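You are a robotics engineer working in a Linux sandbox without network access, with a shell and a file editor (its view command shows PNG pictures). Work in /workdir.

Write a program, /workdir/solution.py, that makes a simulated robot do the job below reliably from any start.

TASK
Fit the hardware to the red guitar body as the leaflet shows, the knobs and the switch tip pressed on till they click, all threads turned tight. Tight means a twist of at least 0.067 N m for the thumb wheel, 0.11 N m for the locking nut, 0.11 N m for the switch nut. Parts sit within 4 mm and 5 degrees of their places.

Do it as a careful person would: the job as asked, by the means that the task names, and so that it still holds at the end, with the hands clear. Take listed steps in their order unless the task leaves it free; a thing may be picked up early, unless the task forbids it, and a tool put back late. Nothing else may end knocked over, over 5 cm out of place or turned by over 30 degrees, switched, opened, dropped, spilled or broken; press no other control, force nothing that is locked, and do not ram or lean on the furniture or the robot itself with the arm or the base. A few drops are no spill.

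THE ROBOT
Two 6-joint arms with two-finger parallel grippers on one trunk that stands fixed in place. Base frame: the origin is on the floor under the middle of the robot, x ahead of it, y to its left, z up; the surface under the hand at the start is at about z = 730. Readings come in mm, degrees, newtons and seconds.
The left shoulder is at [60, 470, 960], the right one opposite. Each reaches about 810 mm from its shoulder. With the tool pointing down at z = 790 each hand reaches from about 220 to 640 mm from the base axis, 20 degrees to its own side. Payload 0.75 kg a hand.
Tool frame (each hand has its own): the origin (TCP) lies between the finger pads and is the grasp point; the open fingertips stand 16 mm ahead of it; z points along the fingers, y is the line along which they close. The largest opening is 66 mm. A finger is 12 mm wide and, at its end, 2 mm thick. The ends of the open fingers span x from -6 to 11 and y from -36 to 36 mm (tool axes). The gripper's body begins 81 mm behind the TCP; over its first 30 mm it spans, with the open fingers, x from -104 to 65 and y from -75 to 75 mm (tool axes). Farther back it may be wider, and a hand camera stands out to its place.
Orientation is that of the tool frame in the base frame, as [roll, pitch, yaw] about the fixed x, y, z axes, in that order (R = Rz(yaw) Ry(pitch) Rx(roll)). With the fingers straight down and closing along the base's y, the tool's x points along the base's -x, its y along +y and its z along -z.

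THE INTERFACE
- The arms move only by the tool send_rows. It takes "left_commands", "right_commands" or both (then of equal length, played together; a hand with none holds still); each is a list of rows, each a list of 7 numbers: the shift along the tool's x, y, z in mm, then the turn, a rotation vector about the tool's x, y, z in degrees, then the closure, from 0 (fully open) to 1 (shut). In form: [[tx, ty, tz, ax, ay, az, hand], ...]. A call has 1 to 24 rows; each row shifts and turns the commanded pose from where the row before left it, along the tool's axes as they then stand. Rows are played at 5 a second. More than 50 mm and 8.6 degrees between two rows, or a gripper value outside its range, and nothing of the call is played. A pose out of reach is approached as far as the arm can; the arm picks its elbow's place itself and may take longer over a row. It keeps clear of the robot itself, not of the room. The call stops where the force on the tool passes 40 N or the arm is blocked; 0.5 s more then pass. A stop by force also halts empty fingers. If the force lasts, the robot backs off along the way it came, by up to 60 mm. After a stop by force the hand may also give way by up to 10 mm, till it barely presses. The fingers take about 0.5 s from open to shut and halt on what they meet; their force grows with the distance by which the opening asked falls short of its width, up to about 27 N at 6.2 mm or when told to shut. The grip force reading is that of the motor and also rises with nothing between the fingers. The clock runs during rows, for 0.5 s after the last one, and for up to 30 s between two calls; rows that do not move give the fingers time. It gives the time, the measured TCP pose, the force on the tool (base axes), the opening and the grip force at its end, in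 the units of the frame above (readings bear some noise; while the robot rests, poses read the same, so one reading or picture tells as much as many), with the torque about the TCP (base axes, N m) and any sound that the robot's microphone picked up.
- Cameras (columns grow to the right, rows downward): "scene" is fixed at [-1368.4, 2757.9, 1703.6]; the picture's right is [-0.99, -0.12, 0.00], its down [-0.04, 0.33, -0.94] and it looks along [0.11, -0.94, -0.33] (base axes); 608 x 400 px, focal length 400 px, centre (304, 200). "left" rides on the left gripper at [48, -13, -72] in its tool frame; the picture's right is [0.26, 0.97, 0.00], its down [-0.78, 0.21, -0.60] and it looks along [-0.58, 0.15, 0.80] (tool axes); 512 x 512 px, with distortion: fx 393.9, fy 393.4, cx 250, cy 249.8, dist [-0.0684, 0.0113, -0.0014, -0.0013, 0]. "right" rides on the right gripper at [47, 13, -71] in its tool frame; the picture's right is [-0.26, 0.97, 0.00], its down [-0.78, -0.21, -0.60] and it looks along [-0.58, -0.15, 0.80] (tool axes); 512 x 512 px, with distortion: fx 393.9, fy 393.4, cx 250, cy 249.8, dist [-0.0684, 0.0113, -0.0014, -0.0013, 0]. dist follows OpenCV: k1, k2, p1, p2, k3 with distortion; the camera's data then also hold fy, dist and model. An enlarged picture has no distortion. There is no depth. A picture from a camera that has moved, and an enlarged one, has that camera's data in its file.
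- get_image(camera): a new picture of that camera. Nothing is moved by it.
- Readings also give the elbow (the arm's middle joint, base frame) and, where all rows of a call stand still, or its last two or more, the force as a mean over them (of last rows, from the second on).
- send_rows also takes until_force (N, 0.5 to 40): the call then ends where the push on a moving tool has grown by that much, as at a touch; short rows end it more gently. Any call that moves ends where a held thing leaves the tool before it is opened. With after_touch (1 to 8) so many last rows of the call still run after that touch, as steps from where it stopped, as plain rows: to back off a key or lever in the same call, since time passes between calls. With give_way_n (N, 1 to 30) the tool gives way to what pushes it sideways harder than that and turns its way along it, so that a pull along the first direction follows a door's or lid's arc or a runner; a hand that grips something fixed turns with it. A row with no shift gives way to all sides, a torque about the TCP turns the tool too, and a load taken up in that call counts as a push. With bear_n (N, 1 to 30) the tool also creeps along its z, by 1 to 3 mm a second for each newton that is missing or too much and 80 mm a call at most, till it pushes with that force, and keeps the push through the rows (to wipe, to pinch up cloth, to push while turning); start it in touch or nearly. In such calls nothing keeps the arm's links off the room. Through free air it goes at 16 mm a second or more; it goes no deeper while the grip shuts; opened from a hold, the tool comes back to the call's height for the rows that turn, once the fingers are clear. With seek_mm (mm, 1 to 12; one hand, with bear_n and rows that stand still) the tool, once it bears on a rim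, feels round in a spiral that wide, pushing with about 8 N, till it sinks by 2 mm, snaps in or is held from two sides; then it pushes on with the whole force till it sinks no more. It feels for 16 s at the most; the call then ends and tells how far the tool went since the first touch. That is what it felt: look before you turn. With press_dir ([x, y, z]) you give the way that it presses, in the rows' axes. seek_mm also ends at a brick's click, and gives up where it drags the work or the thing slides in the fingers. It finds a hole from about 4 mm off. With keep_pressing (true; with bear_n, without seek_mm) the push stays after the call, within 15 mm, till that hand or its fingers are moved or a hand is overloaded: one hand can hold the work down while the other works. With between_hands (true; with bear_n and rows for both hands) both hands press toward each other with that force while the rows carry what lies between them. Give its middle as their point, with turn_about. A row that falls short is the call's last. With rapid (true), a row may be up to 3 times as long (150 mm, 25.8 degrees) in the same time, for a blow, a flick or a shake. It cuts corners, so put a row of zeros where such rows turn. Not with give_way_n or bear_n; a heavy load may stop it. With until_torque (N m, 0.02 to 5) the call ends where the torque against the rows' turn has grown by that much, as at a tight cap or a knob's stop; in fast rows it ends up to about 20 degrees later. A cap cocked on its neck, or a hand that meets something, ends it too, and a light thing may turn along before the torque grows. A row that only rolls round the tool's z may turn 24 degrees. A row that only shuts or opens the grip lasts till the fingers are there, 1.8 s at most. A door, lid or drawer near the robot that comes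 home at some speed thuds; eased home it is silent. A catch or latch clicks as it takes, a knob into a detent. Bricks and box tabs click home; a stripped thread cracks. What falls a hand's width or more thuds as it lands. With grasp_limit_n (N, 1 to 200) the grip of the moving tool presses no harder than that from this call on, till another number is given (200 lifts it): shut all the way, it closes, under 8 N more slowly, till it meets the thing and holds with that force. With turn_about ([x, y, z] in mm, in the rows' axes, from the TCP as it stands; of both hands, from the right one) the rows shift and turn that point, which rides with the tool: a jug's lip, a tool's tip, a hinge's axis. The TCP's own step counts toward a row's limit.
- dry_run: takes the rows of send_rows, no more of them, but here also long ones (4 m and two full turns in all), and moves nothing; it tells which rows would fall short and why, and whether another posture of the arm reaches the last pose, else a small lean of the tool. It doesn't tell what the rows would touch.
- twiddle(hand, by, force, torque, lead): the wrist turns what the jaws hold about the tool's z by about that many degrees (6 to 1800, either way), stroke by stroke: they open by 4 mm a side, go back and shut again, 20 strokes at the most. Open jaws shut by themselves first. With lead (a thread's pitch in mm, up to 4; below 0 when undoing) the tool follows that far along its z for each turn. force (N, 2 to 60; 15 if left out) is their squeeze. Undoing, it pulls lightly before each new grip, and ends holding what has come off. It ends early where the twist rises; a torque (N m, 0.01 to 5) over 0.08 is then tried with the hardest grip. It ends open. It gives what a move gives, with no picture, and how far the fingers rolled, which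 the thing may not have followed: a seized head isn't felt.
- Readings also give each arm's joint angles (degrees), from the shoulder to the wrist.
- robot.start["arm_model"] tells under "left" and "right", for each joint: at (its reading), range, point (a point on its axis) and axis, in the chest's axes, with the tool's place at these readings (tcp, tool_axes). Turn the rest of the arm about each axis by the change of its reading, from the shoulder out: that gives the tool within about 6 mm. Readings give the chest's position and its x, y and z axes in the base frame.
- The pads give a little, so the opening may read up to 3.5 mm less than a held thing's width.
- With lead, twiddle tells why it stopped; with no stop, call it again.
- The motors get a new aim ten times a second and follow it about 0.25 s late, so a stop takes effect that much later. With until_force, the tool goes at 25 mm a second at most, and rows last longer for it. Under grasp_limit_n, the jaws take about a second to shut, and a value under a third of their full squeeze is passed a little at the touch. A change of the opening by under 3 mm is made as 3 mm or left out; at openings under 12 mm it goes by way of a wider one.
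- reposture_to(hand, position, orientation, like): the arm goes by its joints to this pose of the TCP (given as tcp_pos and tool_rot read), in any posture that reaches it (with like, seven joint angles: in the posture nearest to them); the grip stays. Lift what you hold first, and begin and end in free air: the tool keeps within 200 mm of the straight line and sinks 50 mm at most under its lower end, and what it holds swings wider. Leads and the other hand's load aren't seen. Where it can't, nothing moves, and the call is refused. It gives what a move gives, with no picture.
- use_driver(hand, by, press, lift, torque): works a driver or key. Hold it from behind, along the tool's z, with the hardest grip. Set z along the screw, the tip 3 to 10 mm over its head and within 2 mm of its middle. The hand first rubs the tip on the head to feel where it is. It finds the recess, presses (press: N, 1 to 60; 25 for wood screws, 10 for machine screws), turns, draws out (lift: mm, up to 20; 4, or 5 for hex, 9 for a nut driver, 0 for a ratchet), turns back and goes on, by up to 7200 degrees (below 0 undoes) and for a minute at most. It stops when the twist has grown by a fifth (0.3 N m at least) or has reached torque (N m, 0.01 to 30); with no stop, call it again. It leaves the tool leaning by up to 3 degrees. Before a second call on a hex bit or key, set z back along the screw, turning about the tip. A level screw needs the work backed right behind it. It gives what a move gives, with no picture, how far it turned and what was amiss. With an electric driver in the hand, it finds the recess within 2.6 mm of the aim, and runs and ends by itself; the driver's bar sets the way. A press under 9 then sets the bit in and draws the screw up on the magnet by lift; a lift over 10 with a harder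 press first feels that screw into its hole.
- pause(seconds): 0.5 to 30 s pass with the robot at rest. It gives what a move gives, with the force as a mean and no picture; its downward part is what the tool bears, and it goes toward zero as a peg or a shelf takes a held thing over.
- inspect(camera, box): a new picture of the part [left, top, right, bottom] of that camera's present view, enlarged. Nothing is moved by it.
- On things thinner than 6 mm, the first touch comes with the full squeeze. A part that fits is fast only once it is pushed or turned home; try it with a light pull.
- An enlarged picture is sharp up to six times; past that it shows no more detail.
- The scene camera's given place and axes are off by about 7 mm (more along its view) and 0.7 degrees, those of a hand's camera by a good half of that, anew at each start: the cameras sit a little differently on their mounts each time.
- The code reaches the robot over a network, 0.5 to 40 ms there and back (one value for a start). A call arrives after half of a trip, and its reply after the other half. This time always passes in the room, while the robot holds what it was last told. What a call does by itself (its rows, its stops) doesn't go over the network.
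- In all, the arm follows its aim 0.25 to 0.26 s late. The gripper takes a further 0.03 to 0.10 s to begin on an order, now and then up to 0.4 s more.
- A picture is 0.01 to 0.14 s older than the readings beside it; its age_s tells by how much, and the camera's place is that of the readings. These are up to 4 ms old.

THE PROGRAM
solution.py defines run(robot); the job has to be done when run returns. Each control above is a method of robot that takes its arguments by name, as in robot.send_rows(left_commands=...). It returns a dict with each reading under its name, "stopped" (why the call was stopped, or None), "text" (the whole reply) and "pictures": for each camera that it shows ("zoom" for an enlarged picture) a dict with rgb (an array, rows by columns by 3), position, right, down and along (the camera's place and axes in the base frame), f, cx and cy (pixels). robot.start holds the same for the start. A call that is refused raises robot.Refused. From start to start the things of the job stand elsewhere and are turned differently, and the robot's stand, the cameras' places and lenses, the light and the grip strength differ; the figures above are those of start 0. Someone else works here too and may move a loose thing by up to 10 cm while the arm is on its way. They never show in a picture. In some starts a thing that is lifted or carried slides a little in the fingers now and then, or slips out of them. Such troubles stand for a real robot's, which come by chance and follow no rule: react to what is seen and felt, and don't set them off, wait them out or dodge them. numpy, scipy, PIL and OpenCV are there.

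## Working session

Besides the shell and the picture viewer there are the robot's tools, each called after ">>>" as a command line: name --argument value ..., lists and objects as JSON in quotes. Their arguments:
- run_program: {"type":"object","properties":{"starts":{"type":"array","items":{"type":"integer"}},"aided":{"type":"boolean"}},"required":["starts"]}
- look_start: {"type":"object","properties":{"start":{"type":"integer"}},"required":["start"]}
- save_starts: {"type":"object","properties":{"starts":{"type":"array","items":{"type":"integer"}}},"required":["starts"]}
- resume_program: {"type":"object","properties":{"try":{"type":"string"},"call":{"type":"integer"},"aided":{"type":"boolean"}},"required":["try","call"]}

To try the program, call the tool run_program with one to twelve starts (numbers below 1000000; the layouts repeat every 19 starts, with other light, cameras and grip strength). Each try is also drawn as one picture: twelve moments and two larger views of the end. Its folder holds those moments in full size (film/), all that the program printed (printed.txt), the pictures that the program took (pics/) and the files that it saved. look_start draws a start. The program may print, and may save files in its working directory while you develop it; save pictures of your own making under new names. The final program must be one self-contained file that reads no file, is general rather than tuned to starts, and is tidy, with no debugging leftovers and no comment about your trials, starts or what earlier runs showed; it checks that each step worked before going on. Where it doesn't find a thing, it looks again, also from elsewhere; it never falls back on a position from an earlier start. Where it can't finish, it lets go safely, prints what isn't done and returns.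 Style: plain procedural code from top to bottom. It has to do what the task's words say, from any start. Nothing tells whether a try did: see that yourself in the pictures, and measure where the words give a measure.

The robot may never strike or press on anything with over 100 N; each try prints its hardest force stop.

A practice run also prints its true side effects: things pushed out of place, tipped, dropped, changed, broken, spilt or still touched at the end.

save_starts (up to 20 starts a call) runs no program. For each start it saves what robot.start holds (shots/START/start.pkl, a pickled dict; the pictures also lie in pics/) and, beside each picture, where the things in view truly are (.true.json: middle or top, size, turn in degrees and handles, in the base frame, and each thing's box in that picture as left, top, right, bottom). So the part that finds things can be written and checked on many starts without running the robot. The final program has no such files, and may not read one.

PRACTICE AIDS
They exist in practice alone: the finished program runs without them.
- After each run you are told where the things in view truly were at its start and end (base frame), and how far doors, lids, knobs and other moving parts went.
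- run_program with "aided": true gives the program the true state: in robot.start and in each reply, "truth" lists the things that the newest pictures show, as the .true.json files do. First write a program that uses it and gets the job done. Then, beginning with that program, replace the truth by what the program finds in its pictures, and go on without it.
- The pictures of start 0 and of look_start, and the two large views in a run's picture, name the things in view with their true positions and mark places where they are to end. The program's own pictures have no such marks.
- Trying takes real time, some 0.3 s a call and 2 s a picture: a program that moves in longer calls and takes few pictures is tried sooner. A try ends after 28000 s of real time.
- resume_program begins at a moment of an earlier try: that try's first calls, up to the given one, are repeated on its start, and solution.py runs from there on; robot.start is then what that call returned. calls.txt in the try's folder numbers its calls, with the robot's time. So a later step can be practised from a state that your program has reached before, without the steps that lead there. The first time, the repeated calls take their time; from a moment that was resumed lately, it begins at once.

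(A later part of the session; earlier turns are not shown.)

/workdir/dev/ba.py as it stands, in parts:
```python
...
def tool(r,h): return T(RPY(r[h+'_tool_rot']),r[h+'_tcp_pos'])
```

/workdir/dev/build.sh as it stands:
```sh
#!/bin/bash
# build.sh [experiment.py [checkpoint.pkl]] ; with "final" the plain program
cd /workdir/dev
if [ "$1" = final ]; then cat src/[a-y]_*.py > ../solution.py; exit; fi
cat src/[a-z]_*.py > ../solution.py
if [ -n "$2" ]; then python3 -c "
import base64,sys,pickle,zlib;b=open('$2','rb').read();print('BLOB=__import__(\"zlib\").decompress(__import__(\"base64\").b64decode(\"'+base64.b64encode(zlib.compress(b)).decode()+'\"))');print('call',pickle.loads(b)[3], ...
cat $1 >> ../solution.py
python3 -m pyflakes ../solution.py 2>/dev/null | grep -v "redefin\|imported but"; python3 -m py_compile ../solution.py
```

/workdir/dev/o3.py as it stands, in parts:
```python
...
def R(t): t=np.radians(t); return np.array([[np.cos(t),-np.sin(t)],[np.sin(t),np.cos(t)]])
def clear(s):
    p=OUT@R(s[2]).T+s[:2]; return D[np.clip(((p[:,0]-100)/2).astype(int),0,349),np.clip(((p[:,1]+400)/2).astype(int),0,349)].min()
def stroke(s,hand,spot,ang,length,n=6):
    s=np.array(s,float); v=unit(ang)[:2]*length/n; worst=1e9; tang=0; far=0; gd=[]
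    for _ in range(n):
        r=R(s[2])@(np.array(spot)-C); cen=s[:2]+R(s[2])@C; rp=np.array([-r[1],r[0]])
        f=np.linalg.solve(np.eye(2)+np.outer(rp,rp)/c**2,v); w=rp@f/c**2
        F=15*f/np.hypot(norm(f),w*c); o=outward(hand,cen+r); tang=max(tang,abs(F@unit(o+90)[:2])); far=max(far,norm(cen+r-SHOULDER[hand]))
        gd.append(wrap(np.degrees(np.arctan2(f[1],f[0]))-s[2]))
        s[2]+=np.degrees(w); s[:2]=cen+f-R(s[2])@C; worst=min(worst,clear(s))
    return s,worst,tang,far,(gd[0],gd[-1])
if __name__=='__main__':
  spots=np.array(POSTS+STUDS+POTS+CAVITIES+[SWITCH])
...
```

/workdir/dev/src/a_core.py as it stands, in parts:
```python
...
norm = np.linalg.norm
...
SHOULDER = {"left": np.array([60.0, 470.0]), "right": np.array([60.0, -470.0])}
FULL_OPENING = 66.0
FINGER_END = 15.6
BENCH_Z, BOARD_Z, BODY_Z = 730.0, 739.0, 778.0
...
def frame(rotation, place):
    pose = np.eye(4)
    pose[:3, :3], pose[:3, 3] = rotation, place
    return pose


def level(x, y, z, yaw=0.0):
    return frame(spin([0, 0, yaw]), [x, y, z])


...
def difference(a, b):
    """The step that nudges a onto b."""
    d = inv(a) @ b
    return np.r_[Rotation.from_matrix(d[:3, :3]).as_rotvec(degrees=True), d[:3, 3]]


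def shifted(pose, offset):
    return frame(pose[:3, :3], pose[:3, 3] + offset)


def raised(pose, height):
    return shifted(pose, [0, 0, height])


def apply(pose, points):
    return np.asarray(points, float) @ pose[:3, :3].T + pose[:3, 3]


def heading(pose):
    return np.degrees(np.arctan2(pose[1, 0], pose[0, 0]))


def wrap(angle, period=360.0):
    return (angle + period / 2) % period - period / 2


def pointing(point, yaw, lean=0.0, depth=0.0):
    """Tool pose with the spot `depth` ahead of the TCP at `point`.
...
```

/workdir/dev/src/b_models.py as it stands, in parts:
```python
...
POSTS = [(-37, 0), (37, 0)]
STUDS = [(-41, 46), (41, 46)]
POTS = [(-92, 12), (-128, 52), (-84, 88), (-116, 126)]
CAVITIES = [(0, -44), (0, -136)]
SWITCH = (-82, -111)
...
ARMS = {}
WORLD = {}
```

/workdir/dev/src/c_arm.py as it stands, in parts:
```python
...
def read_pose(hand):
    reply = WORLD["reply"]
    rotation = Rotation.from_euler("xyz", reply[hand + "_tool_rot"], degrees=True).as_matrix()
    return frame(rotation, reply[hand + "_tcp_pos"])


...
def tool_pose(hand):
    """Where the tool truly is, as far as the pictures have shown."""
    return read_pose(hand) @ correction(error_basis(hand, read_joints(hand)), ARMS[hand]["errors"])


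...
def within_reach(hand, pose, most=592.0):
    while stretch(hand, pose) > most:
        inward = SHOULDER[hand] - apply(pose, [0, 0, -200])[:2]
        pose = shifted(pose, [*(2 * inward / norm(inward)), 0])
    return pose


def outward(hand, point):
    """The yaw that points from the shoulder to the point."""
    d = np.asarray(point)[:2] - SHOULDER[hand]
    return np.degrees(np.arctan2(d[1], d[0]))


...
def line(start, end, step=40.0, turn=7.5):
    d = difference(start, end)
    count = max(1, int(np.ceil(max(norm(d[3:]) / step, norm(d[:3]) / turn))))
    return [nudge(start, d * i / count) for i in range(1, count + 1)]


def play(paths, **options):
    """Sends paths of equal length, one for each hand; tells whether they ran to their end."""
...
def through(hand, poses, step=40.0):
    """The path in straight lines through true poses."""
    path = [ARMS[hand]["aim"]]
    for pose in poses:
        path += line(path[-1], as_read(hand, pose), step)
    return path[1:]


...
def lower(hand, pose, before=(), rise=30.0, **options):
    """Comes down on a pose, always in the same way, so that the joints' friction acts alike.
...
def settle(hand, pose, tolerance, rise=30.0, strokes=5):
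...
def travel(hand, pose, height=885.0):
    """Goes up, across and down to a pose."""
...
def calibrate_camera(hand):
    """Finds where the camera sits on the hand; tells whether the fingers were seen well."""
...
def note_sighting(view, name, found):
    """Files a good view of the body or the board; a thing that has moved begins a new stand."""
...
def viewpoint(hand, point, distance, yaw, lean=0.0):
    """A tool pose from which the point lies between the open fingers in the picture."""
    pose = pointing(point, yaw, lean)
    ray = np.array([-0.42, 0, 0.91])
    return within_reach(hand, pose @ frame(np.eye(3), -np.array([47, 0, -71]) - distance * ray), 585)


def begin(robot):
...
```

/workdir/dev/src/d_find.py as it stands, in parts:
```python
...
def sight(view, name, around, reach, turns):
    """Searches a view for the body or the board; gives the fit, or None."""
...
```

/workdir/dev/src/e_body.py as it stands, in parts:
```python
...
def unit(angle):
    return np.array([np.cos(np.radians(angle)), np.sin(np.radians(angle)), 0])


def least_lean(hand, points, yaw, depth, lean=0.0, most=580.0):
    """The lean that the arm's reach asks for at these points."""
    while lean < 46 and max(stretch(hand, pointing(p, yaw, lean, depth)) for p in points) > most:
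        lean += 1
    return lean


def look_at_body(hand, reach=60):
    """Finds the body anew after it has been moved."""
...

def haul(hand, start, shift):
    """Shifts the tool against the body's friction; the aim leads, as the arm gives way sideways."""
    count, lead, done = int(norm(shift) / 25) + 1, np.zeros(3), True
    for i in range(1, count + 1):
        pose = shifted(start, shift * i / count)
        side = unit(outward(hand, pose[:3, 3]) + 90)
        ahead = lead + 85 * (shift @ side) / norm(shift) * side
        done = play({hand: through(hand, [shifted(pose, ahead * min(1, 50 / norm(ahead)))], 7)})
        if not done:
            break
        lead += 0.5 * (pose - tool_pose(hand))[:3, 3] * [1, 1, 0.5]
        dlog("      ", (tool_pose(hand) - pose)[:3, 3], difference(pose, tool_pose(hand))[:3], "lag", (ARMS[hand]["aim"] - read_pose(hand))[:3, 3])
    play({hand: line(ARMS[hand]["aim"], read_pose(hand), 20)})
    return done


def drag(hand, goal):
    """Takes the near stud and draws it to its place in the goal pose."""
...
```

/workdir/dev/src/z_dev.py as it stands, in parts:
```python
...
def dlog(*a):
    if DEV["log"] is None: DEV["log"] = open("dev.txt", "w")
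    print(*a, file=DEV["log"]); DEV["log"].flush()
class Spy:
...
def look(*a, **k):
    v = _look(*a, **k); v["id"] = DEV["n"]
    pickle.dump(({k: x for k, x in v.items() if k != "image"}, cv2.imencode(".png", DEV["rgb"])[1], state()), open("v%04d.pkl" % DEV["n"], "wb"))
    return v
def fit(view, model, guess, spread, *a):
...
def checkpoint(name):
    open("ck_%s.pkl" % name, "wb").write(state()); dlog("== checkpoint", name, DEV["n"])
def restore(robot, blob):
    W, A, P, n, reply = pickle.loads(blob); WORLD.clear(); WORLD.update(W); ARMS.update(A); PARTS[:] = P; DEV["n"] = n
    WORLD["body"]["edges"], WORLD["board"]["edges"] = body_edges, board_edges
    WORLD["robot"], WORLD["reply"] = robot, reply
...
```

View /workdir/pics/m1.png

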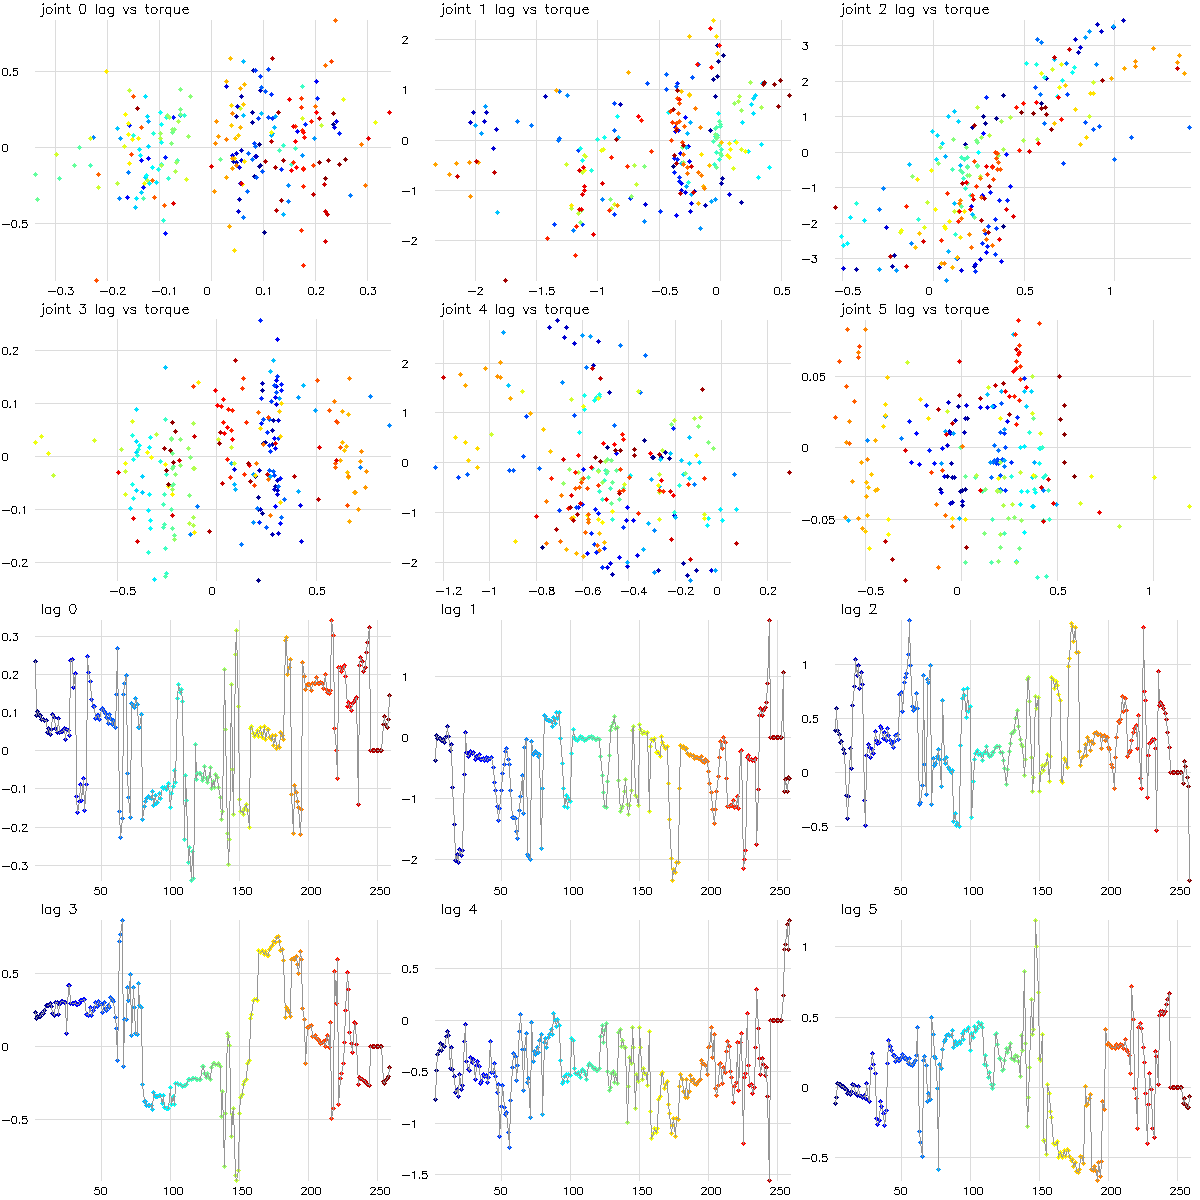

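```bash
cd /workdir/dev; cat > x6.py <<'E'
def say(): dlog("BODY", WORLD["body"]["pose"][:3, 3], "%.1f" % heading(WORLD["body"]["pose"]), WORLD["body"]["pose"][:3, 2] * 57.3)
def cal():
    for hand, y in (("left", 330), ("right", -450)):
        travel(hand, pointing([290, y, 940], 0))
        dlog(calibrate_camera(hand), ARMS[hand]["mount"][:3, 3])
    v = look("right")
    f = sight(v, "board", level(520, -425, BOARD_Z), 130, range(-36, 37, 3)); note_sighting(v, "board", f)
    for spot, dist, yaw, lean in (((-50, 0), 260, 0, 0), ((-70, 30), 200, 60, 0), ((-60, -30), 200, -50, 0), ((40, 0), 220, 0, 15)):
        B = WORLD["board"]["pose"]
        travel("right", viewpoint("right", apply(B, [*spot, 0]), dist, yaw, lean))
        v = look("right"); f = fit(v, board_edges, B, [1.5, 1.5, 4, 10, 10, 6], (14, 10, 7, 5, 4, 3, 2, 2))
        if f["share"] < .6: f = sight(v, "board", B, 30, range(-6, 7, 3))
        note_sighting(v, "board", f); dlog(ARMS["right"]["errors"], WORLD["board"]["pose"][:3, 3])
    G = level(557, 5, BODY_Z)
    for hand, spot, dist, yaw, lean in (("right", (-20, -70), 280, 40, 0), ("right", (-20, -90), 210, 85, 0), ("right", (-20, -80), 210, 10, 10),
       ("left", (-40, 20), 300, -30, 0), ("left", (-60, 50), 220, 10, 0), ("left", (-60, 30), 220, -80, 0), ("left", (-20, 10), 200, -45, 20)):
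        if hand == "left" and WORLD["reply"]["right_tcp_pos"][1] > -300: travel("right", pointing([290, -350, 940], 0))
        travel(hand, viewpoint(hand, apply(G, [*spot, 0]), dist, yaw, lean))
        v = look(hand); f = sight(v, "body", G, 60, range(-15, 16, 3))
        if f: note_sighting(v, "body", f); G = WORLD["body"]["pose"]
        dlog(ARMS[hand]["errors"], G[:3, 3], heading(G))
    checkpoint("cal")
def run(robot):
    begin(Spy(robot)); cal()
    drag("left", level(503, 24, BODY_Z, 6.5)); travel("left", pointing([290, 330, 940], 0))
    h = "right"; look_at_body(h); say()
    drag(h, level(435, -16, BODY_Z, 24)); look_at_body(h); say()
    checkpoint("half")
E
./build.sh x6.py
```

```text
(no output)
```

>>> run_program --starts '[4,5,6]'

```text
start 4: the program ran to its end; ended at 98 s after 63 calls; force stops 0; side effects: none; picture: runs/020_start4/film.png
truly, at the start (base frame, mm): open-coil pickup middle [418.0, 263.0, 742.0], turned -75.0 degrees; pickup ring middle [621.0, -431.0, 749.0], turned -114.0 degrees; covered pickup middle [460.0, 329.0, 742.0], turned -87.0 degrees; pickup ring middle [581.0, -523.0, 749.0], turned -114.0 degrees; guitar bridge middle [719.0, 266.0, 736.0], turned -71.0 degrees; tailpiece middle [606.0, 302.0, 737.0], turned -98.0 degrees; switch washer middle [546.0, -377.0, 748.0], turned -114.0 degrees; locking nut middle [452.0, -443.0, 746.0], turned -114.0 degrees; thumb wheel middle [475.0, -391.0, 749.0], turned -114.0 degrees; locking nut middle [430.0, -494.0, 746.0], turned -114.0 degrees; volume knob middle [442.0, -316.0, 747.0], turned -114.0 degrees; volume knob middle [397.0, -419.0, 747.0], turned -114.0 degrees; tone knob middle [420.0, -367.0, 747.0], turned -114.0 degrees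; tone knob middle [375.0, -470.0, 747.0], turned -114.0 degrees; switch nut middle [518.0, -441.0, 751.0], turned -114.0 degrees; switch tip middle [492.0, -501.0, 749.0], turned -114.0 degrees
truly, at the end (base frame, mm): open-coil pickup middle [418.0, 263.0, 742.0], turned -75.0 degrees; covered pickup middle [460.0, 329.0, 742.0], turned -87.0 degrees; guitar bridge middle [719.0, 266.0, 736.0], turned -71.0 degrees; tailpiece middle [606.0, 302.0, 737.0], turned -98.0 degrees; guitar body middle [472.0, -42.0, 770.0], turned -70.0 degrees; valve middle [453.0, 475.0, 779.0], turned -90.0 degrees; valve holder middle [453.0, 475.0, 739.0], turned -90.0 degrees; scrap tray middle [583.0, 460.0, 746.0], turned -90.0 degrees; burnt valve middle [486.0, 644.0, 833.0], turned -90.0 degrees; valve cage middle [486.0, 690.0, 855.0], turned -90.0 degrees; parts board middle [518.0, -441.0, 740.0], turned -114.0 degrees

start 5: the program ran to its end; ended at 101 s after 64 calls; force stops 0; side effects: none; picture: runs/020_start5/film.png
truly, at the start (base frame, mm): open-coil pickup middle [412.0, 260.0, 742.0], turned -89.0 degrees; pickup ring middle [603.0, -355.0, 749.0], turned -95.0 degrees; covered pickup middle [499.0, 361.0, 742.0], turned -88.0 degrees; pickup ring middle [594.0, -455.0, 749.0], turned -95.0 degrees; guitar bridge middle [676.0, 246.0, 736.0], turned -94.0 degrees; tailpiece middle [705.0, 339.0, 737.0], turned -115.0 degrees; thumb wheel middle [456.0, -309.0, 749.0], turned -95.0 degrees; locking nut middle [447.0, -420.0, 746.0], turned -95.0 degrees; thumb wheel middle [451.0, -364.0, 749.0], turned -95.0 degrees; locking nut middle [442.0, -476.0, 746.0], turned -95.0 degrees; volume knob middle [396.0, -304.0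, 747.0], turned -95.0 degrees; volume knob middle [387.0, -415.0, 747.0], turned -95.0 degrees; tone knob middle [392.0, -359.0, 747.0], turned -95.0 degrees; tone knob middle [382.0, -471.0, 747.0], turned -95.0 degrees; switch nut middle [509.0, -397.0, 751.0], turned -95.0 degrees; switch tip middle [504.0, -462.0, 749.0], turned -95.0 degrees
truly, at the end (base frame, mm): open-coil pickup middle [412.0, 260.0, 742.0], turned -89.0 degrees; covered pickup middle [499.0, 361.0, 742.0], turned -88.0 degrees; guitar bridge middle [676.0, 246.0, 736.0], turned -94.0 degrees; tailpiece middle [705.0, 339.0, 737.0], turned -115.0 degrees; guitar body middle [471.0, -42.0, 770.0], turned -69.0 degrees; valve middle [453.0, 475.0, 779.0], turned -90.0 degrees; valve holder middle [453.0, 475.0, 739.0], turned -90.0 degrees; scrap tray middle [583.0, 460.0, 746.0], turned -90.0 degrees; parts board middle [509.0, -397.0, 740.0], turned -95.0 degrees; valve cage middle [486.0, 690.0, 855.0], turned -90.0 degrees

start 6: the program ran to its end; ended at 94 s after 59 calls; force stops 0; side effects: none; picture: runs/020_start6/film.png
truly, at the start (base frame, mm): open-coil pickup middle [498.0, 245.0, 742.0], turned -79.0 degrees; pickup ring middle [635.0, -379.0, 749.0], turned -84.0 degrees; covered pickup middle [496.0, 328.0, 742.0], turned -98.0 degrees; pickup ring middle [645.0, -479.0, 749.0], turned -84.0 degrees; guitar bridge middle [676.0, 243.0, 736.0], turned -70.0 degrees; tailpiece middle [690.0, 343.0, 737.0], turned -123.0 degrees; switch washer middle [544.0, -369.0, 748.0], turned -84.0 degrees; thumb wheel middle [483.0, -361.0, 749.0], turned -84.0 degrees; locking nut middle [494.0, -472.0, 746.0], turned -84.0 degrees; thumb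 wheel middle [488.0, -416.0, 749.0], turned -84.0 degrees; locking nut middle [500.0, -528.0, 746.0], turned -84.0 degrees; volume knob middle [423.0, -367.0, 747.0], turned -84.0 degrees; volume knob middle [434.0, -478.0, 747.0], turned -84.0 degrees; tone knob middle [429.0, -422.0, 747.0], turned -84.0 degrees; tone knob middle [440.0, -534.0, 747.0], turned -84.0 degrees; switch nut middle [551.0, -438.0, 751.0], turned -84.0 degrees
truly, at the end (base frame, mm): open-coil pickup middle [498.0, 245.0, 742.0], turned -79.0 degrees; pickup ring middle [635.0, -379.0, 749.0], turned -84.0 degrees; covered pickup middle [496.0, 328.0, 742.0], turned -98.0 degrees; pickup ring middle [645.0, -479.0, 749.0], turned -84.0 degrees; guitar bridge middle [676.0, 243.0, 736.0], turned -70.0 degrees; tailpiece middle [690.0, 343.0, 737.0], turned -123.0 degrees; guitar body middle [529.0, -40.0, 770.0], turned -83.0 degrees; valve middle [453.0, 475.0, 779.0], turned -90.0 degrees; valve holder middle [453.0, 475.0, 739.0], turned -90.0 degrees; scrap tray middle [583.0, 460.0, 746.0], turned -90.0 degrees; valve cage middle [486.0, 690.0, 855.0], turned -90.0 degrees; leaflet middle [827.0, -30.0, 863.0], turned -90.0 degrees; parts board middle [551.0, -438.0, 740.0], turned -84.0 degrees
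```

```bash
cd /workdir; for r in runs/02[0-2]*; do echo $r; ls -l --time-style=full-iso $r/dev.txt | cut -c30-; sed -n '/checkpoint cal/,$p' $r/dev.txt | grep -v "^    f" | cut -c1-120; done
```

```text
runs/020_start4
 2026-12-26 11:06:22.908705581 +0000 runs/020_start4/dev.txt
== checkpoint cal 38
#39 60s   l [519.8, 50.6, 835.6] F[2.4, -0.8, 3.4] Mz0.02 o30.0/0.1  
#40 62s   l [518.2, 52.2, 800.9] F[0.7, -1.3, 3.0] Mz0.04 o30.0/0.1  
#41 63s   l [517.5, 51.7, 800.5] F[-6.8, 6.4, 3.2] Mz-0.03 o5.2/32.8  
#42 65s   l [508.2, 54.3, 799.9] F[23.2, -9.4, 1.4] Mz-0.05 o5.2/33.4  
       [10.12 -0.98 -1.36] [-1.95 -1.26 -3.98] lag [-40.61 -31.19   1.32]
#43 66s   l [485.2, 60.1, 798.8] F[22.5, -7.6, 1.0] Mz0.02 o5.2/33.3  
       [ 7.18  0.61 -2.59] [-2.22 -1.24 -4.21] lag [-44.24 -32.65   2.89]
#44 68s   l [433.2, 45.2, 796.0] F[0.4, -0.9, 0.1] Mz-0.02 o0.0/26.0 stopped in row 4 (left hand): the held thing left t
#45 69s   l [434.4, 45.7, 796.2] F[-0.6, 0.3, -0.7] Mz0.02 o0.0/25.8  
#46 70s   l [434.8, 47.2, 796.6] F[-3.4, 5.0, 0.7] Mz-0.06 o30.0/0.1  
#47 71s   l [432.1, 49.7, 851.5] F[1.3, -1.5, -3.7] Mz-0.02 o30.0/0.1  
#48 75s   l [292.2, 330.9, 944.0] F[-0.1, -0.1, 2.6] Mz-0.04 o66.0/0.1  
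#49 78s   r [393.5, -76.2, 930.3] F[1.3, 1.7, 2.2] Mz0.04 o66.0/0.0  
BODY [525.04  17.05 778.69] 6.1 [-0.04 -0.01 57.3 ]
#51 82s   r [478.7, 59.2, 830.8] F[0.2, 0.6, 3.1] Mz-0.01 o30.0/0.0  
#52 83s   r [480.1, 58.2, 803.2] F[0.2, -0.3, 2.1] Mz0.01 o30.0/0.0  
#53 84s   r [480.4, 58.0, 802.6] F[3.7, 5.3, 6.0] Mz-0.06 o5.2/33.2  
#54 86s   r [469.2, 50.6, 802.4] F[21.3, 17.7, 0.0] Mz-0.03 o5.2/32.8  
       [ 9.25  2.29 -0.5 ] [ 1.89 -1.55  2.55] lag [-39.16  20.79   0.48]
#55 88s   r [447.7, 37.9, 802.1] F[20.0, 13.7, 0.0] Mz-0.01 o5.2/32.6  
       [ 7.93 -0.48 -0.78] [ 2.25 -1.36  3.24] lag [-43.77  22.66   0.89]
#56 89s   r [427.2, 27.3, 801.6] F[21.1, 13.3, 0.5] Mz-0.1 o5.4/32.9  
       [ 7.61 -1.19 -1.26] [ 2.54 -1.36  3.76] lag [-48.8   23.81   1.56]
#57 90s   r [405.1, 16.1, 800.7] F[19.7, 12.6, 0.1] Mz-0.05 o5.1/32.9  
       [ 5.67 -2.52 -2.14] [ 2.66 -1.06  3.85] lag [-50.31  24.97   2.73]
#58 92s   r [357.9, 21.8, 798.0] F[-0.4, -0.2, -0.3] Mz0.0 o0.0/25.5 stopped in row 4 (right hand): the held thing left 
#59 93s   r [357.9, 21.7, 798.0] F[-1.2, -2.2, 0.7] Mz-0.02 o0.0/25.2  
#60 94s   r [361.2, 19.6, 798.3] F[0.0, -0.4, 0.2] Mz0.0 o30.0/0.0  
#61 95s   r [358.3, 15.8, 853.5] F[0.5, -0.3, -5.0] Mz0.04 o30.0/0.1  
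#62 98s   r [339.4, -97.5, 937.8] F[1.0, 2.0, 4.0] Mz0.0 o66.0/0.1  
BODY [460.91  -7.03 778.74] 20.1 [-0.05  0.02 57.3 ]
== checkpoint half 63
runs/020_start5
 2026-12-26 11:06:25.811285738 +0000 runs/020_start5/dev.txt
== checkpoint cal 38
#39 61s   l [519.3, 49.5, 833.8] F[1.9, -1.8, 2.7] Mz0.01 o30.0/0.0  
#40 62s   l [516.9, 50.6, 802.5] F[2.1, -1.3, 2.9] Mz-0.01 o30.0/0.1  
#41 63s   l [516.9, 50.6, 802.3] F[1.3, 0.0, 5.4] Mz-0.05 o5.2/33.3  
#42 66s   l [508.2, 52.9, 802.1] F[23.1, -10.3, 0.3] Mz-0.03 o5.2/33.0  
       [ 9.67 -1.28 -1.41] [-1.64 -1.67 -3.9 ] lag [-40.19 -30.92   1.33]
#43 67s   l [485.5, 58.8, 800.9] F[24.0, -9.3, 1.0] Mz0.0 o5.2/32.4  
       [ 6.39  0.42 -2.59] [-1.93 -1.47 -3.93] lag [-43.21 -32.35   2.88]
#44 69s   l [434.0, 43.6, 798.4] F[-4.1, 4.5, 0.3] Mz0.03 o0.0/26.2 stopped in row 4 (left hand): the held thing left th
#45 70s   l [434.9, 42.4, 798.7] F[3.3, -4.1, -0.6] Mz0.03 o0.0/25.6  
#46 71s   l [434.8, 42.6, 798.6] F[0.4, -0.3, 0.0] Mz-0.03 o30.0/0.0  
#47 72s   l [431.4, 46.7, 853.6] F[1.0, -1.3, -4.2] Mz-0.01 o30.0/0.1  
#48 76s   l [292.4, 327.0, 944.4] F[0.0, -0.5, 3.6] Mz-0.05 o65.9/0.0  
#49 79s   r [392.7, -77.9, 928.6] F[1.1, 2.5, 3.2] Mz-0.05 o65.9/0.0  
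BODY [523.83  16.97 778.1 ] 5.9 [-0.13  0.14 57.3 ]
#51 83s   r [477.9, 58.5, 829.0] F[0.4, 0.8, 2.4] Mz0.01 o30.0/0.0  
#52 84s   r [477.4, 57.3, 795.8] F[-4.1, -3.3, 2.1] Mz0.02 o30.0/0.0  
#53 86s   r [478.8, 59.1, 799.1] F[-7.2, -8.9, 2.2] Mz0.02 o30.0/0.0  
#54 87s   r [479.7, 59.2, 800.0] F[-9.1, -12.4, 4.3] Mz-0.03 o5.2/33.1  
#55 89s   r [467.2, 51.4, 799.6] F[22.2, 17.1, -1.2] Mz0.0 o5.2/33.5  
       [ 7.96  2.39 -0.58] [ 1.76 -1.18  2.13] lag [-37.64  20.48   0.6 ]
#56 90s   r [447.0, 39.6, 799.4] F[19.1, 13.6, 0.1] Mz-0.07 o5.2/33.4  
       [ 7.51  0.19 -0.91] [ 2.4  -1.45  3.28] lag [-42.5   21.73   1.06]
#57 92s   r [425.8, 28.9, 799.3] F[20.1, 12.6, 0.3] Mz-0.07 o5.2/33.3  
       [ 6.1  -0.85 -1.11] [ 2.54 -1.33  3.56] lag [-46.24  22.9    1.5 ]
#58 93s   r [404.2, 19.0, 798.8] F[18.3, 9.8, 0.4] Mz-0.12 o5.2/33.1  
       [ 4.29 -1.07 -1.72] [ 2.77 -1.1   3.84] lag [-48.97  23.73   2.38]
#59 95s   r [347.7, 26.4, 795.3] F[-0.3, -0.2, -0.5] Mz-0.01 o0.0/26.1 stopped in row 4 (right hand): the held thing lef
#60 96s   r [347.7, 26.4, 795.3] F[0.0, -0.2, 0.1] Mz-0.01 o0.0/25.5  
#61 97s   r [349.3, 25.7, 795.5] F[0.5, 0.3, 0.5] Mz-0.03 o30.0/0.1  
#62 98s   r [346.7, 22.7, 851.2] F[-0.1, -0.1, -4.9] Mz0.04 o30.0/0.1  
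#63 101s   r [330.4, -94.5, 937.0] F[1.3, 1.6, 3.2] Mz0.04 o65.9/0.2  
BODY [457.37  -7.21 778.25] 20.7 [-0.17  0.23 57.3 ]
== checkpoint half 64
runs/020_start6
 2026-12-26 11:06:13.598972546 +0000 runs/020_start6/dev.txt
== checkpoint cal 38
#39 60s   l [519.5, 52.4, 833.0] F[1.7, -1.2, 2.3] Mz0.01 o30.0/0.0  
#40 62s   l [518.5, 53.1, 799.8] F[1.1, -0.6, 2.2] Mz0.03 o30.0/0.1  
#41 63s   l [518.0, 52.7, 799.3] F[-3.0, 2.7, 5.6] Mz-0.02 o5.3/26.1  
#42 66s   l [487.9, 42.7, 795.7] F[0.9, -0.5, -0.3] Mz0.05 o0.0/20.5 stopped in row 9 (left hand): the held thing left t
#43 66s   l [488.0, 42.8, 795.7] F[-0.3, 0.1, -0.4] Mz0.01 o0.0/20.1  
#44 67s   l [490.2, 44.2, 796.2] F[-1.0, 0.6, -0.8] Mz0.01 o30.0/0.1  
#45 68s   l [487.1, 47.5, 849.2] F[0.6, -0.4, -5.4] Mz-0.01 o30.0/0.1  
#46 72s   l [289.3, 333.8, 944.1] F[1.2, -0.5, 3.0] Mz-0.05 o66.0/0.2  
#47 76s   r [444.3, -76.0, 929.6] F[0.9, 0.6, 4.3] Mz0.0 o66.0/0.0  
BODY [562.23   7.81 778.71] 0.2 [ 0.05 -0.04 57.3 ]
#49 79s   r [512.2, 56.3, 827.5] F[-2.6, -1.2, 1.8] Mz-0.02 o30.0/0.0  
#50 80s   r [515.1, 55.3, 801.8] F[0.1, 2.1, 3.2] Mz0.0 o30.0/0.0  
#51 82s   r [514.0, 54.9, 799.5] F[-3.7, -3.4, 4.7] Mz-0.05 o5.3/26.0  
#52 84s   r [501.7, 48.3, 800.2] F[21.4, 15.5, -0.5] Mz0.0 o5.3/25.9  
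       [11.23 -0.13 -0.86] [ 2.83 -1.13  3.22] lag [-46.35  29.07   0.51]
#53 86s   r [478.8, 36.5, 799.7] F[21.1, 12.1, 1.4] Mz-0.1 o5.5/25.9  
       [12.13 -4.61 -1.6 ] [ 3.22 -1.04  4.08] lag [-53.33  32.77   1.49]
#54 88s   r [422.0, 47.5, 796.6] F[1.8, 3.1, -0.5] Mz-0.06 o0.0/20.4 stopped in row 4 (right hand): the held thing left 
#55 89s   r [422.0, 47.5, 796.5] F[0.8, 2.2, 0.2] Mz-0.07 o0.0/21.0  
#56 90s   r [424.1, 46.1, 796.5] F[0.2, 0.7, 0.7] Mz-0.02 o30.0/0.1  
#57 91s   r [422.0, 42.5, 850.9] F[1.2, 0.9, -4.8] Mz0.05 o30.0/0.0  
#58 94s   r [402.7, -72.7, 934.6] F[1.4, 1.9, 3.1] Mz-0.03 o66.0/0.1  
BODY [530.28  -2.43 778.63] 6.6 [ 0.04  0.01 57.3 ]
== checkpoint half 59
```

```bash
cd /workdir/dev; cat > o5.py <<'E'
exec(open('/workdir/dev/o3.py').read().split("if __name__")[0].replace("F=15*f","F=12.5*f").replace("abs(F@unit(o+90)[:2]))","np.degrees(abs(F@unit(o+90)[:2])*norm(cen+r-SHOULDER[hand])/43000))"))
import sys
spots=np.array(POSTS+STUDS+POTS+CAVITIES+[SWITCH])
P=('right',(-43,-30),200,(100,192)); N=('right',(43,-122),35,(-12,60)); K=('right',(27,-175),35,(-8,60))
for seq in ([P,K,P],[P,N,P,N,P],[P,K,P,K,P]):
    def go(x,pr=False):
        s=np.array([557,5,0.]); cost=0
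        for (h,sp,a0,(lo,hi)),(a,l) in zip(seq,x.reshape(-1,2)):
            s,w,t,far,gd=stroke(s,h,sp,a0+a,l); mid=(lo+hi)/2
            cost+=max(0,20-w)*3+max(0,t-5.8)*40+l*.02+sum(max(0,abs(wrap(g-mid))-(hi-lo)/2) for g in gd)*3
            if pr: print(h,sp,round(a0+a),round(l),'->',s,'clear %.0f lag %.1f far %.0f'%(w,t,far),np.round(gd))
        r=norm(spots@R(s[2]).T+s[:2]-SHOULDER['right'],axis=1)
        if pr: print(r.round())
        return cost+max(r.max(),552)+max(0,28-clear(s))
    x=differential_evolution(go,[(-45,55),(1,260)]*len(seq),seed=1,maxiter=120,popsize=10,tol=1e-4).x; print(go(x,True))
E
time python3 o5.py
```

```text
right (-43, -30) 190 68 -> [490.83  -8.32  -1.39] clear 26 lag 5.8 far 636 [-169. -168.]
right (27, -175) 29 97 -> [517.21  21.43  18.42] clear 20 lag 2.2 far 617 [53. 20.]
right (-43, -30) 195 189 -> [340.92 -33.06  10.01] clear 22 lag 5.2 far 619 [ 179. -174.]
[495. 545. 529. 581. 472. 488. 541. 560. 488. 430. 383.]
595.8531810717673
right (-43, -30) 191 31 -> [527.14  -1.17  -0.63] clear 20 lag 5.7 far 636 [-168. -168.]
right (43, -122) 24 25 -> [539.01   4.72   4.8 ] clear 33 lag 1.5 far 636 [27. 19.]
right (-43, -30) 191 70 -> [471.65 -10.01   2.72] clear 32 lag 5.6 far 622 [-172. -171.]
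right (43, -122) 37 74 -> [499.71  18.18  18.39] clear 21 lag 1.4 far 634 [44. 22.]
right (-43, -30) 197 169 -> [342.67 -35.11  11.26] clear 21 lag 4.9 far 605 [-179. -174.]
[494. 545. 527. 580. 469. 484. 537. 555. 488. 432. 382.]
594.518325557898
right (-43, -30) 190 45 -> [513.13  -3.83  -0.95] clear 24 lag 5.8 far 636 [-169. -168.]
right (27, -175) 32 42 -> [523.67  13.24   7.32] clear 31 lag 3.0 far 594 [57. 46.]
right (-43, -30) 193 97 -> [431.36 -11.2    4.52] clear 34 lag 5.4 far 617 [-172. -170.]
right (27, -175) 34 48 -> [442.8    6.55  14.3 ] clear 32 lag 2.3 far 542 [52. 37.]
right (-43, -30) 202 109 -> [343.48 -35.22  11.44] clear 20 lag 4.5 far 559 [-171. -169.]
[494. 546. 527. 581. 469. 483. 537. 555. 489. 433. 383.]
593.8807861775826
real	1m10.329s
user	1m10.510s
sys	0m0.107s
```

```bash
cd /workdir/dev; sed -e 's/for seq in (\[P,K,P\],\[P,N,P,N,P\],\[P,K,P,K,P\])/for seq in eval(sys.argv[1])/' -e 's/return cost+max(r.max(),552)/return cost+max(0,57-s[2])*6+max(r.max(),552)/' -e 's/maxiter=120/maxiter=250/' o5.py > o6.py; (python3 o6.py '[[P,K,P,K,P]]' > /tmp/a.txt &  python3 o6.py '[[P,K,P,K,P,K,P]]' > /tmp/b.txt; wait); cat /tmp/a.txt /tmp/b.txt
```

```text
right (-43, -30) 190 82 -> [477.11 -11.07  -1.65] clear 23 lag 5.8 far 636 [-169. -167.]
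right (27, -175) 30 88 -> [500.4   18.45  16.18] clear 22 lag 2.3 far 596 [55. 27.]
right (-43, -30) 197 169 -> [343.44 -34.82   9.86] clear 20 lag 5.0 far 605 [-177. -172.]
right (27, -175) 37 237 -> [421.05  14.44  58.36] clear 20 lag 3.5 far 630 [ 48. -38.]
right (-43, -30) 248 65 -> [398.   -45.77  56.91] clear 26 lag 3.1 far 565 [-169. -168.]
[506. 579. 499. 581. 450. 412. 457. 430. 548. 572. 486.]
688.5071467715695
right (-43, -30) 190 43 -> [515.5   -3.33  -0.9 ] clear 22 lag 5.8 far 636 [-169. -168.]
right (27, -175) 14 59 -> [535.42   2.53  11.57] clear 24 lag 2.4 far 609 [24. -1.]
right (-43, -30) 192 141 -> [400.88 -30.06   5.97] clear 21 lag 5.4 far 618 [-178. -173.]
right (27, -175) 35 160 -> [442.87  13.91  38.96] clear 22 lag 2.3 far 604 [52. -8.]
right (-43, -30) 229 45 -> [414.16 -20.32  37.97] clear 23 lag 0.1 far 569 [-169. -168.]
right (27, -175) 62 126 -> [431.    22.19  64.17] clear 21 lag 4.9 far 678 [42. -8.]
right (-43, -30) 240 84 -> [393.39 -50.32  59.95] clear 28 lag 2.3 far 581 [ 179. -178.]
[499. 573. 490. 572. 443. 403. 446. 417. 544. 572. 487.]
586.6878398776722
```

```bash
cd /workdir/dev; python3 - <<'E'
s=open('src/e_body.py').read()
s=s[:s.index('def haul')]+'''def shove(hand, spot, way, goal):
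    """Sets the closed fingers before a wall of the body and takes that spot to its place in the goal pose.

    `way` is the wall's inward direction in the body's frame.  The arm gives way under the body's
    friction, sideways most of all, so the aim leads the tool.
    """
    body, arm = WORLD["body"], ARMS[hand]
    start, end = (apply(pose, [*spot, -9.5]) for pose in (body["pose"], goal))
    way, pulling = unit(heading(body["pose"]) + way), abs(wrap(way)) > 90
    yaw = heading(goal) + 10

    def tool_at(point):
        lean = least_lean(hand, [point], yaw, FINGER_END, -8 if pulling else 20, 585)
        return pointing(point, yaw, lean, FINGER_END) @ level(-8.3 if pulling else 1.6, 0, 0), lean

    entry = tool_at(start - 9 * way)[0]
    arm["opening"] = 0
    travel(hand, raised(entry, 45))
    settle(hand, raised(entry, 16), 2.0, 20)
    lower(hand, entry, rise=16)
    count, lead = int(norm(end - start) / 25) + 1, np.zeros(3)
    for i in range(count + 1):
        pose, lean = tool_at(start + (end - start) * i / count)
        side = unit(outward(hand, pose[:3, 3]) + 90)
        give = 2.6e-4 * norm(pose[:2, 3] - SHOULDER[hand]) ** 2 * ((end - start) @ side) / norm(end - start) * side
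        give[2] = -0.45 * (lean + 8) if pulling else 11
        ahead = (lead + give) * min(1, 62 / norm(lead + give)) * (i > 0)
        if not play({hand: through(hand, [shifted(pose, ahead)], 7)}):
            break
        lead += 0.5 * (pose - tool_pose(hand))[:3, 3] * (i > 0)
        dlog("      ", lean, (tool_pose(hand) - pose)[:3, 3], difference(pose, tool_pose(hand))[:3], "lag", (arm["aim"] - read_pose(hand))[:3, 3])
    body["pose"] = shifted(goal, (tool_pose(hand) - tool_at(end)[0])[:3, 3])
    back = shifted(read_pose(hand), -8 * way + [0, 0, 4])
    play({hand: line(arm["aim"], back, 20) + line(back, within_reach(hand, raised(back, 80), 600), 20)})
    arm["opening"] = FULL_OPENING
'''
open('src/e_body.py','w').write(s)
E
cat > x3.py <<'E'
def say(): dlog("BODY", WORLD["body"]["pose"][:3, 3], "%.1f" % heading(WORLD["body"]["pose"]), WORLD["body"]["pose"][:3, 2] * 57.3)
def run(robot):
    restore(Spy(robot), BLOB)
    travel("left", pointing([290, 330, 940], 0))
    h = "right"
    shove(h, (-43, -35), 180, level(485, -8, BODY_Z, -1.5)); look_at_body(h); say()
    shove(h, (27, -180), 0, level(513, 21, BODY_Z, 19)); look_at_body(h); say()
    checkpoint("half")
    shove(h, (-43, -35), 180, level(343, -35, BODY_Z, 11)); look_at_body(h); say()
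    checkpoint("station")
E
./build.sh x3.py ../runs/020_start6/ck_cal.pkl
```

```text
call 38
```

>>> resume_program --try "020_start6" --call 38

```text
start 6: the program ran to its end; ended at 122 s after 37 calls; force stops 1, the hardest at 40 N; side effects: none; picture: runs/021_start6/film.png
truly, at the start (base frame, mm): open-coil pickup middle [498.0, 245.0, 742.0], turned -79.0 degrees; pickup ring middle [635.0, -379.0, 749.0], turned -84.0 degrees; covered pickup middle [496.0, 328.0, 742.0], turned -98.0 degrees; pickup ring middle [645.0, -479.0, 749.0], turned -84.0 degrees; guitar bridge middle [676.0, 243.0, 736.0], turned -70.0 degrees; tailpiece middle [690.0, 343.0, 737.0], turned -123.0 degrees; switch washer middle [544.0, -369.0, 748.0], turned -84.0 degrees; thumb wheel middle [483.0, -361.0, 749.0], turned -84.0 degrees; locking nut middle [494.0, -472.0, 746.0], turned -84.0 degrees; thumb wheel middle [488.0, -416.0, 749.0], turned -84.0 degrees; locking nut middle [500.0, -528.0, 746.0], turned -84.0 degrees; volume knob middle [423.0, -367.0, 747.0], turned -84.0 degrees; volume knob middle [434.0, -478.0, 747.0], turned -84.0 degrees; tone knob middle [429.0, -422.0, 747.0], turned -84.0 degrees; tone knob middle [440.0, -534.0, 747.0], turned -84.0 degrees; switch nut middle [551.0, -438.0, 751.0], turned -84.0 degrees
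truly, at the end (base frame, mm): open-coil pickup middle [498.0, 245.0, 742.0], turned -79.0 degrees; pickup ring middle [635.0, -379.0, 749.0], turned -84.0 degrees; covered pickup middle [496.0, 328.0, 742.0], turned -98.0 degrees; pickup ring middle [645.0, -479.0, 749.0], turned -84.0 degrees; guitar bridge middle [676.0, 243.0, 736.0], turned -70.0 degrees; tailpiece middle [690.0, 343.0, 737.0], turned -123.0 degrees; guitar body middle [345.0, -68.0, 769.0], turned -82.0 degrees; valve middle [453.0, 475.0, 779.0], turned -90.0 degrees; valve holder middle [453.0, 475.0, 739.0], turned -90.0 degrees; thumb nut middle [458.0, 602.0, 895.0], turned -90.0 degrees; thumb nut middle [514.0, 602.0, 895.0], turned -90.0 degrees; scrap tray middle [583.0, 460.0, 746.0], turned -90.0 degrees; burnt valve middle [486.0, 644.0, 833.0], turned -90.0 degrees; valve damper middle [486.0, 673.0, 873.0], turned -90.0 degrees; valve cage middle [486.0, 690.0, 855.0], turned -90.0 degrees; valve middle [486.0, 702.0, 833.0], turned -90.0 degrees
```

```bash
cd /workdir; grep -v "^    f" runs/021_start6/dev.txt | cut -c1-150
```

```text
#39 61s   l [288.3, 332.2, 941.2] F[0.9, -0.1, 2.6] Mz0.01 o66.0/0.0  
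#40 65s   r [523.5, -27.2, 828.1] F[-4.9, -5.8, 1.5] Mz-0.07 o0.0/20.1  
#41 67s   r [528.4, -25.3, 806.8] F[1.5, 1.6, 1.9] Mz-0.06 o0.0/20.7  
#42 68s   r [526.7, -27.0, 804.4] F[1.3, 1.8, 2.6] Mz-0.08 o0.0/20.0  
#43 70s   r [526.8, -26.8, 786.3] F[-8.7, -8.3, 3.4] Mz-0.05 o0.0/20.8  
#44 71s   r [527.4, -27.3, 785.2] F[12.4, 10.8, -1.7] Mz-0.13 o0.0/20.4  
       19 [ 8.43 -0.75 -3.3 ] [-0.29 -1.4   0.89] lag [-8.57  0.6   2.72]
#45 73s   r [518.4, -32.9, 787.6] F[7.0, -10.8, 3.2] Mz0.05 o0.0/20.2  
       13 [17.   -2.45 -0.43] [ 1.57 -3.23  5.19] lag [-57.39  42.56  -9.84]
#46 74s   r [501.2, -36.6, 788.4] F[30.1, 14.0, 2.0] Mz-0.03 o0.0/19.8  
       8 [17.93 -2.32  1.39] [ 0.7  -4.16  6.34] lag [-65.39  40.98  -9.  ]
#47 76s   r [477.8, -41.0, 787.4] F[26.3, 10.1, 4.9] Mz-0.07 o0.0/19.6  
       2 [12.4  -2.72  1.74] [-0.01 -4.17  6.62] lag [-63.23  37.34  -6.92]
#48 77s   r [456.1, -44.4, 786.0] F[26.5, 10.2, 7.2] Mz-0.06 o0.0/20.6  
       -3 [ 8.96 -2.16  1.64] [-0.53 -3.96  6.65] lag [-61.54  34.33  -5.33]
#49 80s   r [461.9, -49.3, 847.6] F[1.3, 2.8, -4.5] Mz-0.01 o0.0/20.3  
#50 83s   r [400.3, -89.6, 929.7] F[1.4, 1.3, 2.4] Mz-0.01 o65.7/0.2  
BODY [491.66  -5.81 778.88] -2.6 [ 0.04 -0.12 57.3 ]
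#52 86s   r [490.7, -186.8, 829.5] F[1.0, 0.8, 3.2] Mz-0.03 o0.0/20.5  
#53 87s   r [490.8, -187.7, 798.4] F[1.7, 0.5, 3.5] Mz-0.06 o0.0/20.0  
#54 89s   r [489.8, -188.3, 782.3] F[1.0, 1.2, 1.8] Mz-0.01 o0.0/20.7  
#55 90s   r [493.8, -186.9, 782.0] F[-10.4, -4.7, 8.6] Mz0.02 o0.0/20.2  
       20 [-5.6   1.69 -0.93] [-0.05  0.26 -0.44] lag [ 5.21 -1.38  0.61]
#56 91s   r [508.8, -182.5, 784.2] F[-21.8, -11.0, 11.2] Mz0.0 o0.0/20.9  
       20 [-12.51  -5.14   1.33] [-0.18  2.34 -0.59] lag [14.79  1.27  9.2 ]
#57 92s   r [518.8, -177.4, 786.0] F[4.2, 1.5, 0.5] Mz-0.06 o0.0/0.0 stopped in row 4 (right hand): the force on the tool passed its limit at 40 N (th
#58 94s   r [507.3, -182.0, 856.9] F[0.7, 0.9, -4.1] Mz0.01 o0.0/0.1  
#59 97s   r [360.6, -106.0, 934.4] F[0.9, 1.0, 2.0] Mz0.04 o66.0/0.0  
BODY [501.93  -1.52 778.55] 1.0 [ 0.03 -0.09 57.3 ]
== checkpoint half 60
#61 100s   r [471.0, -34.3, 830.0] F[0.7, 1.6, 2.9] Mz-0.02 o0.0/20.5  
#62 102s   r [470.5, -37.0, 795.3] F[4.8, 5.7, 1.0] Mz-0.02 o0.0/20.5  
#63 103s   r [472.8, -37.6, 800.6] F[2.9, 2.6, 1.1] Mz-0.01 o0.0/20.3  
#64 105s   r [472.7, -33.6, 792.1] F[-1.2, -1.0, 3.7] Mz-0.01 o0.0/20.3  
#65 106s   r [467.3, -37.0, 786.2] F[-6.2, -8.0, 2.2] Mz0.0 o0.0/20.4  
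       2 [ 3.57 -1.02  0.57] [-0.18 -0.3   0.45] lag [-3.87  1.   -1.07]
#66 108s   r [458.6, -42.0, 787.1] F[7.8, -6.3, -2.2] Mz-0.05 o0.0/20.2  
       -4 [14.93 -0.59  2.45] [ 0.15 -2.82  4.95] lag [-50.51  31.94  -4.91]
#67 110s   r [438.0, -47.8, 786.5] F[26.0, 13.0, 1.3] Mz-0.05 o0.0/20.7  
       -8 [15.01 -0.59  2.79] [-0.59 -3.5   5.85] lag [-57.57  30.41  -4.61]
#68 111s   r [408.4, -52.5, 786.5] F[27.2, 12.0, 5.3] Mz-0.08 o0.0/20.2  
       -8 [7.01 0.82 2.87] [-0.6  -2.99  5.44] lag [-56.62  27.47  -6.02]
#69 112s   r [379.6, -56.3, 785.4] F[21.5, 7.8, 5.1] Mz-0.06 o0.0/20.4  
       -8 [-0.19  3.06  1.85] [-0.59 -2.77  5.16] lag [-52.47  23.04  -6.39]
#70 114s   r [354.1, -60.7, 784.9] F[20.3, 7.5, 6.8] Mz0.0 o0.0/20.3  
       -8 [-4.1   4.66  1.42] [-0.56 -2.57  4.53] lag [-48.04  18.13  -6.84]
#71 115s   r [335.2, -67.0, 784.6] F[19.8, 8.7, 5.7] Mz-0.01 o0.0/20.6  
       -8 [-1.29  4.28  1.23] [-0.96 -2.8   4.58] lag [-48.25  14.36  -7.28]
#72 116s   r [316.7, -74.1, 784.6] F[22.4, 9.9, 6.8] Mz-0.15 o0.0/20.2  
       -8 [1.88 3.09 1.33] [-1.19 -3.11  4.91] lag [-50.25  11.58  -7.93]
#73 119s   r [322.1, -79.0, 851.8] F[0.1, 0.6, -5.0] Mz0.03 o0.0/20.2  
#74 122s   r [268.8, -128.8, 931.2] F[0.7, 0.9, 3.4] Mz-0.04 o65.9/0.1  
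BODY [345.7  -29.84 777.51] 7.9 [-0.84 -0.21 57.29]
== checkpoint station 75
```

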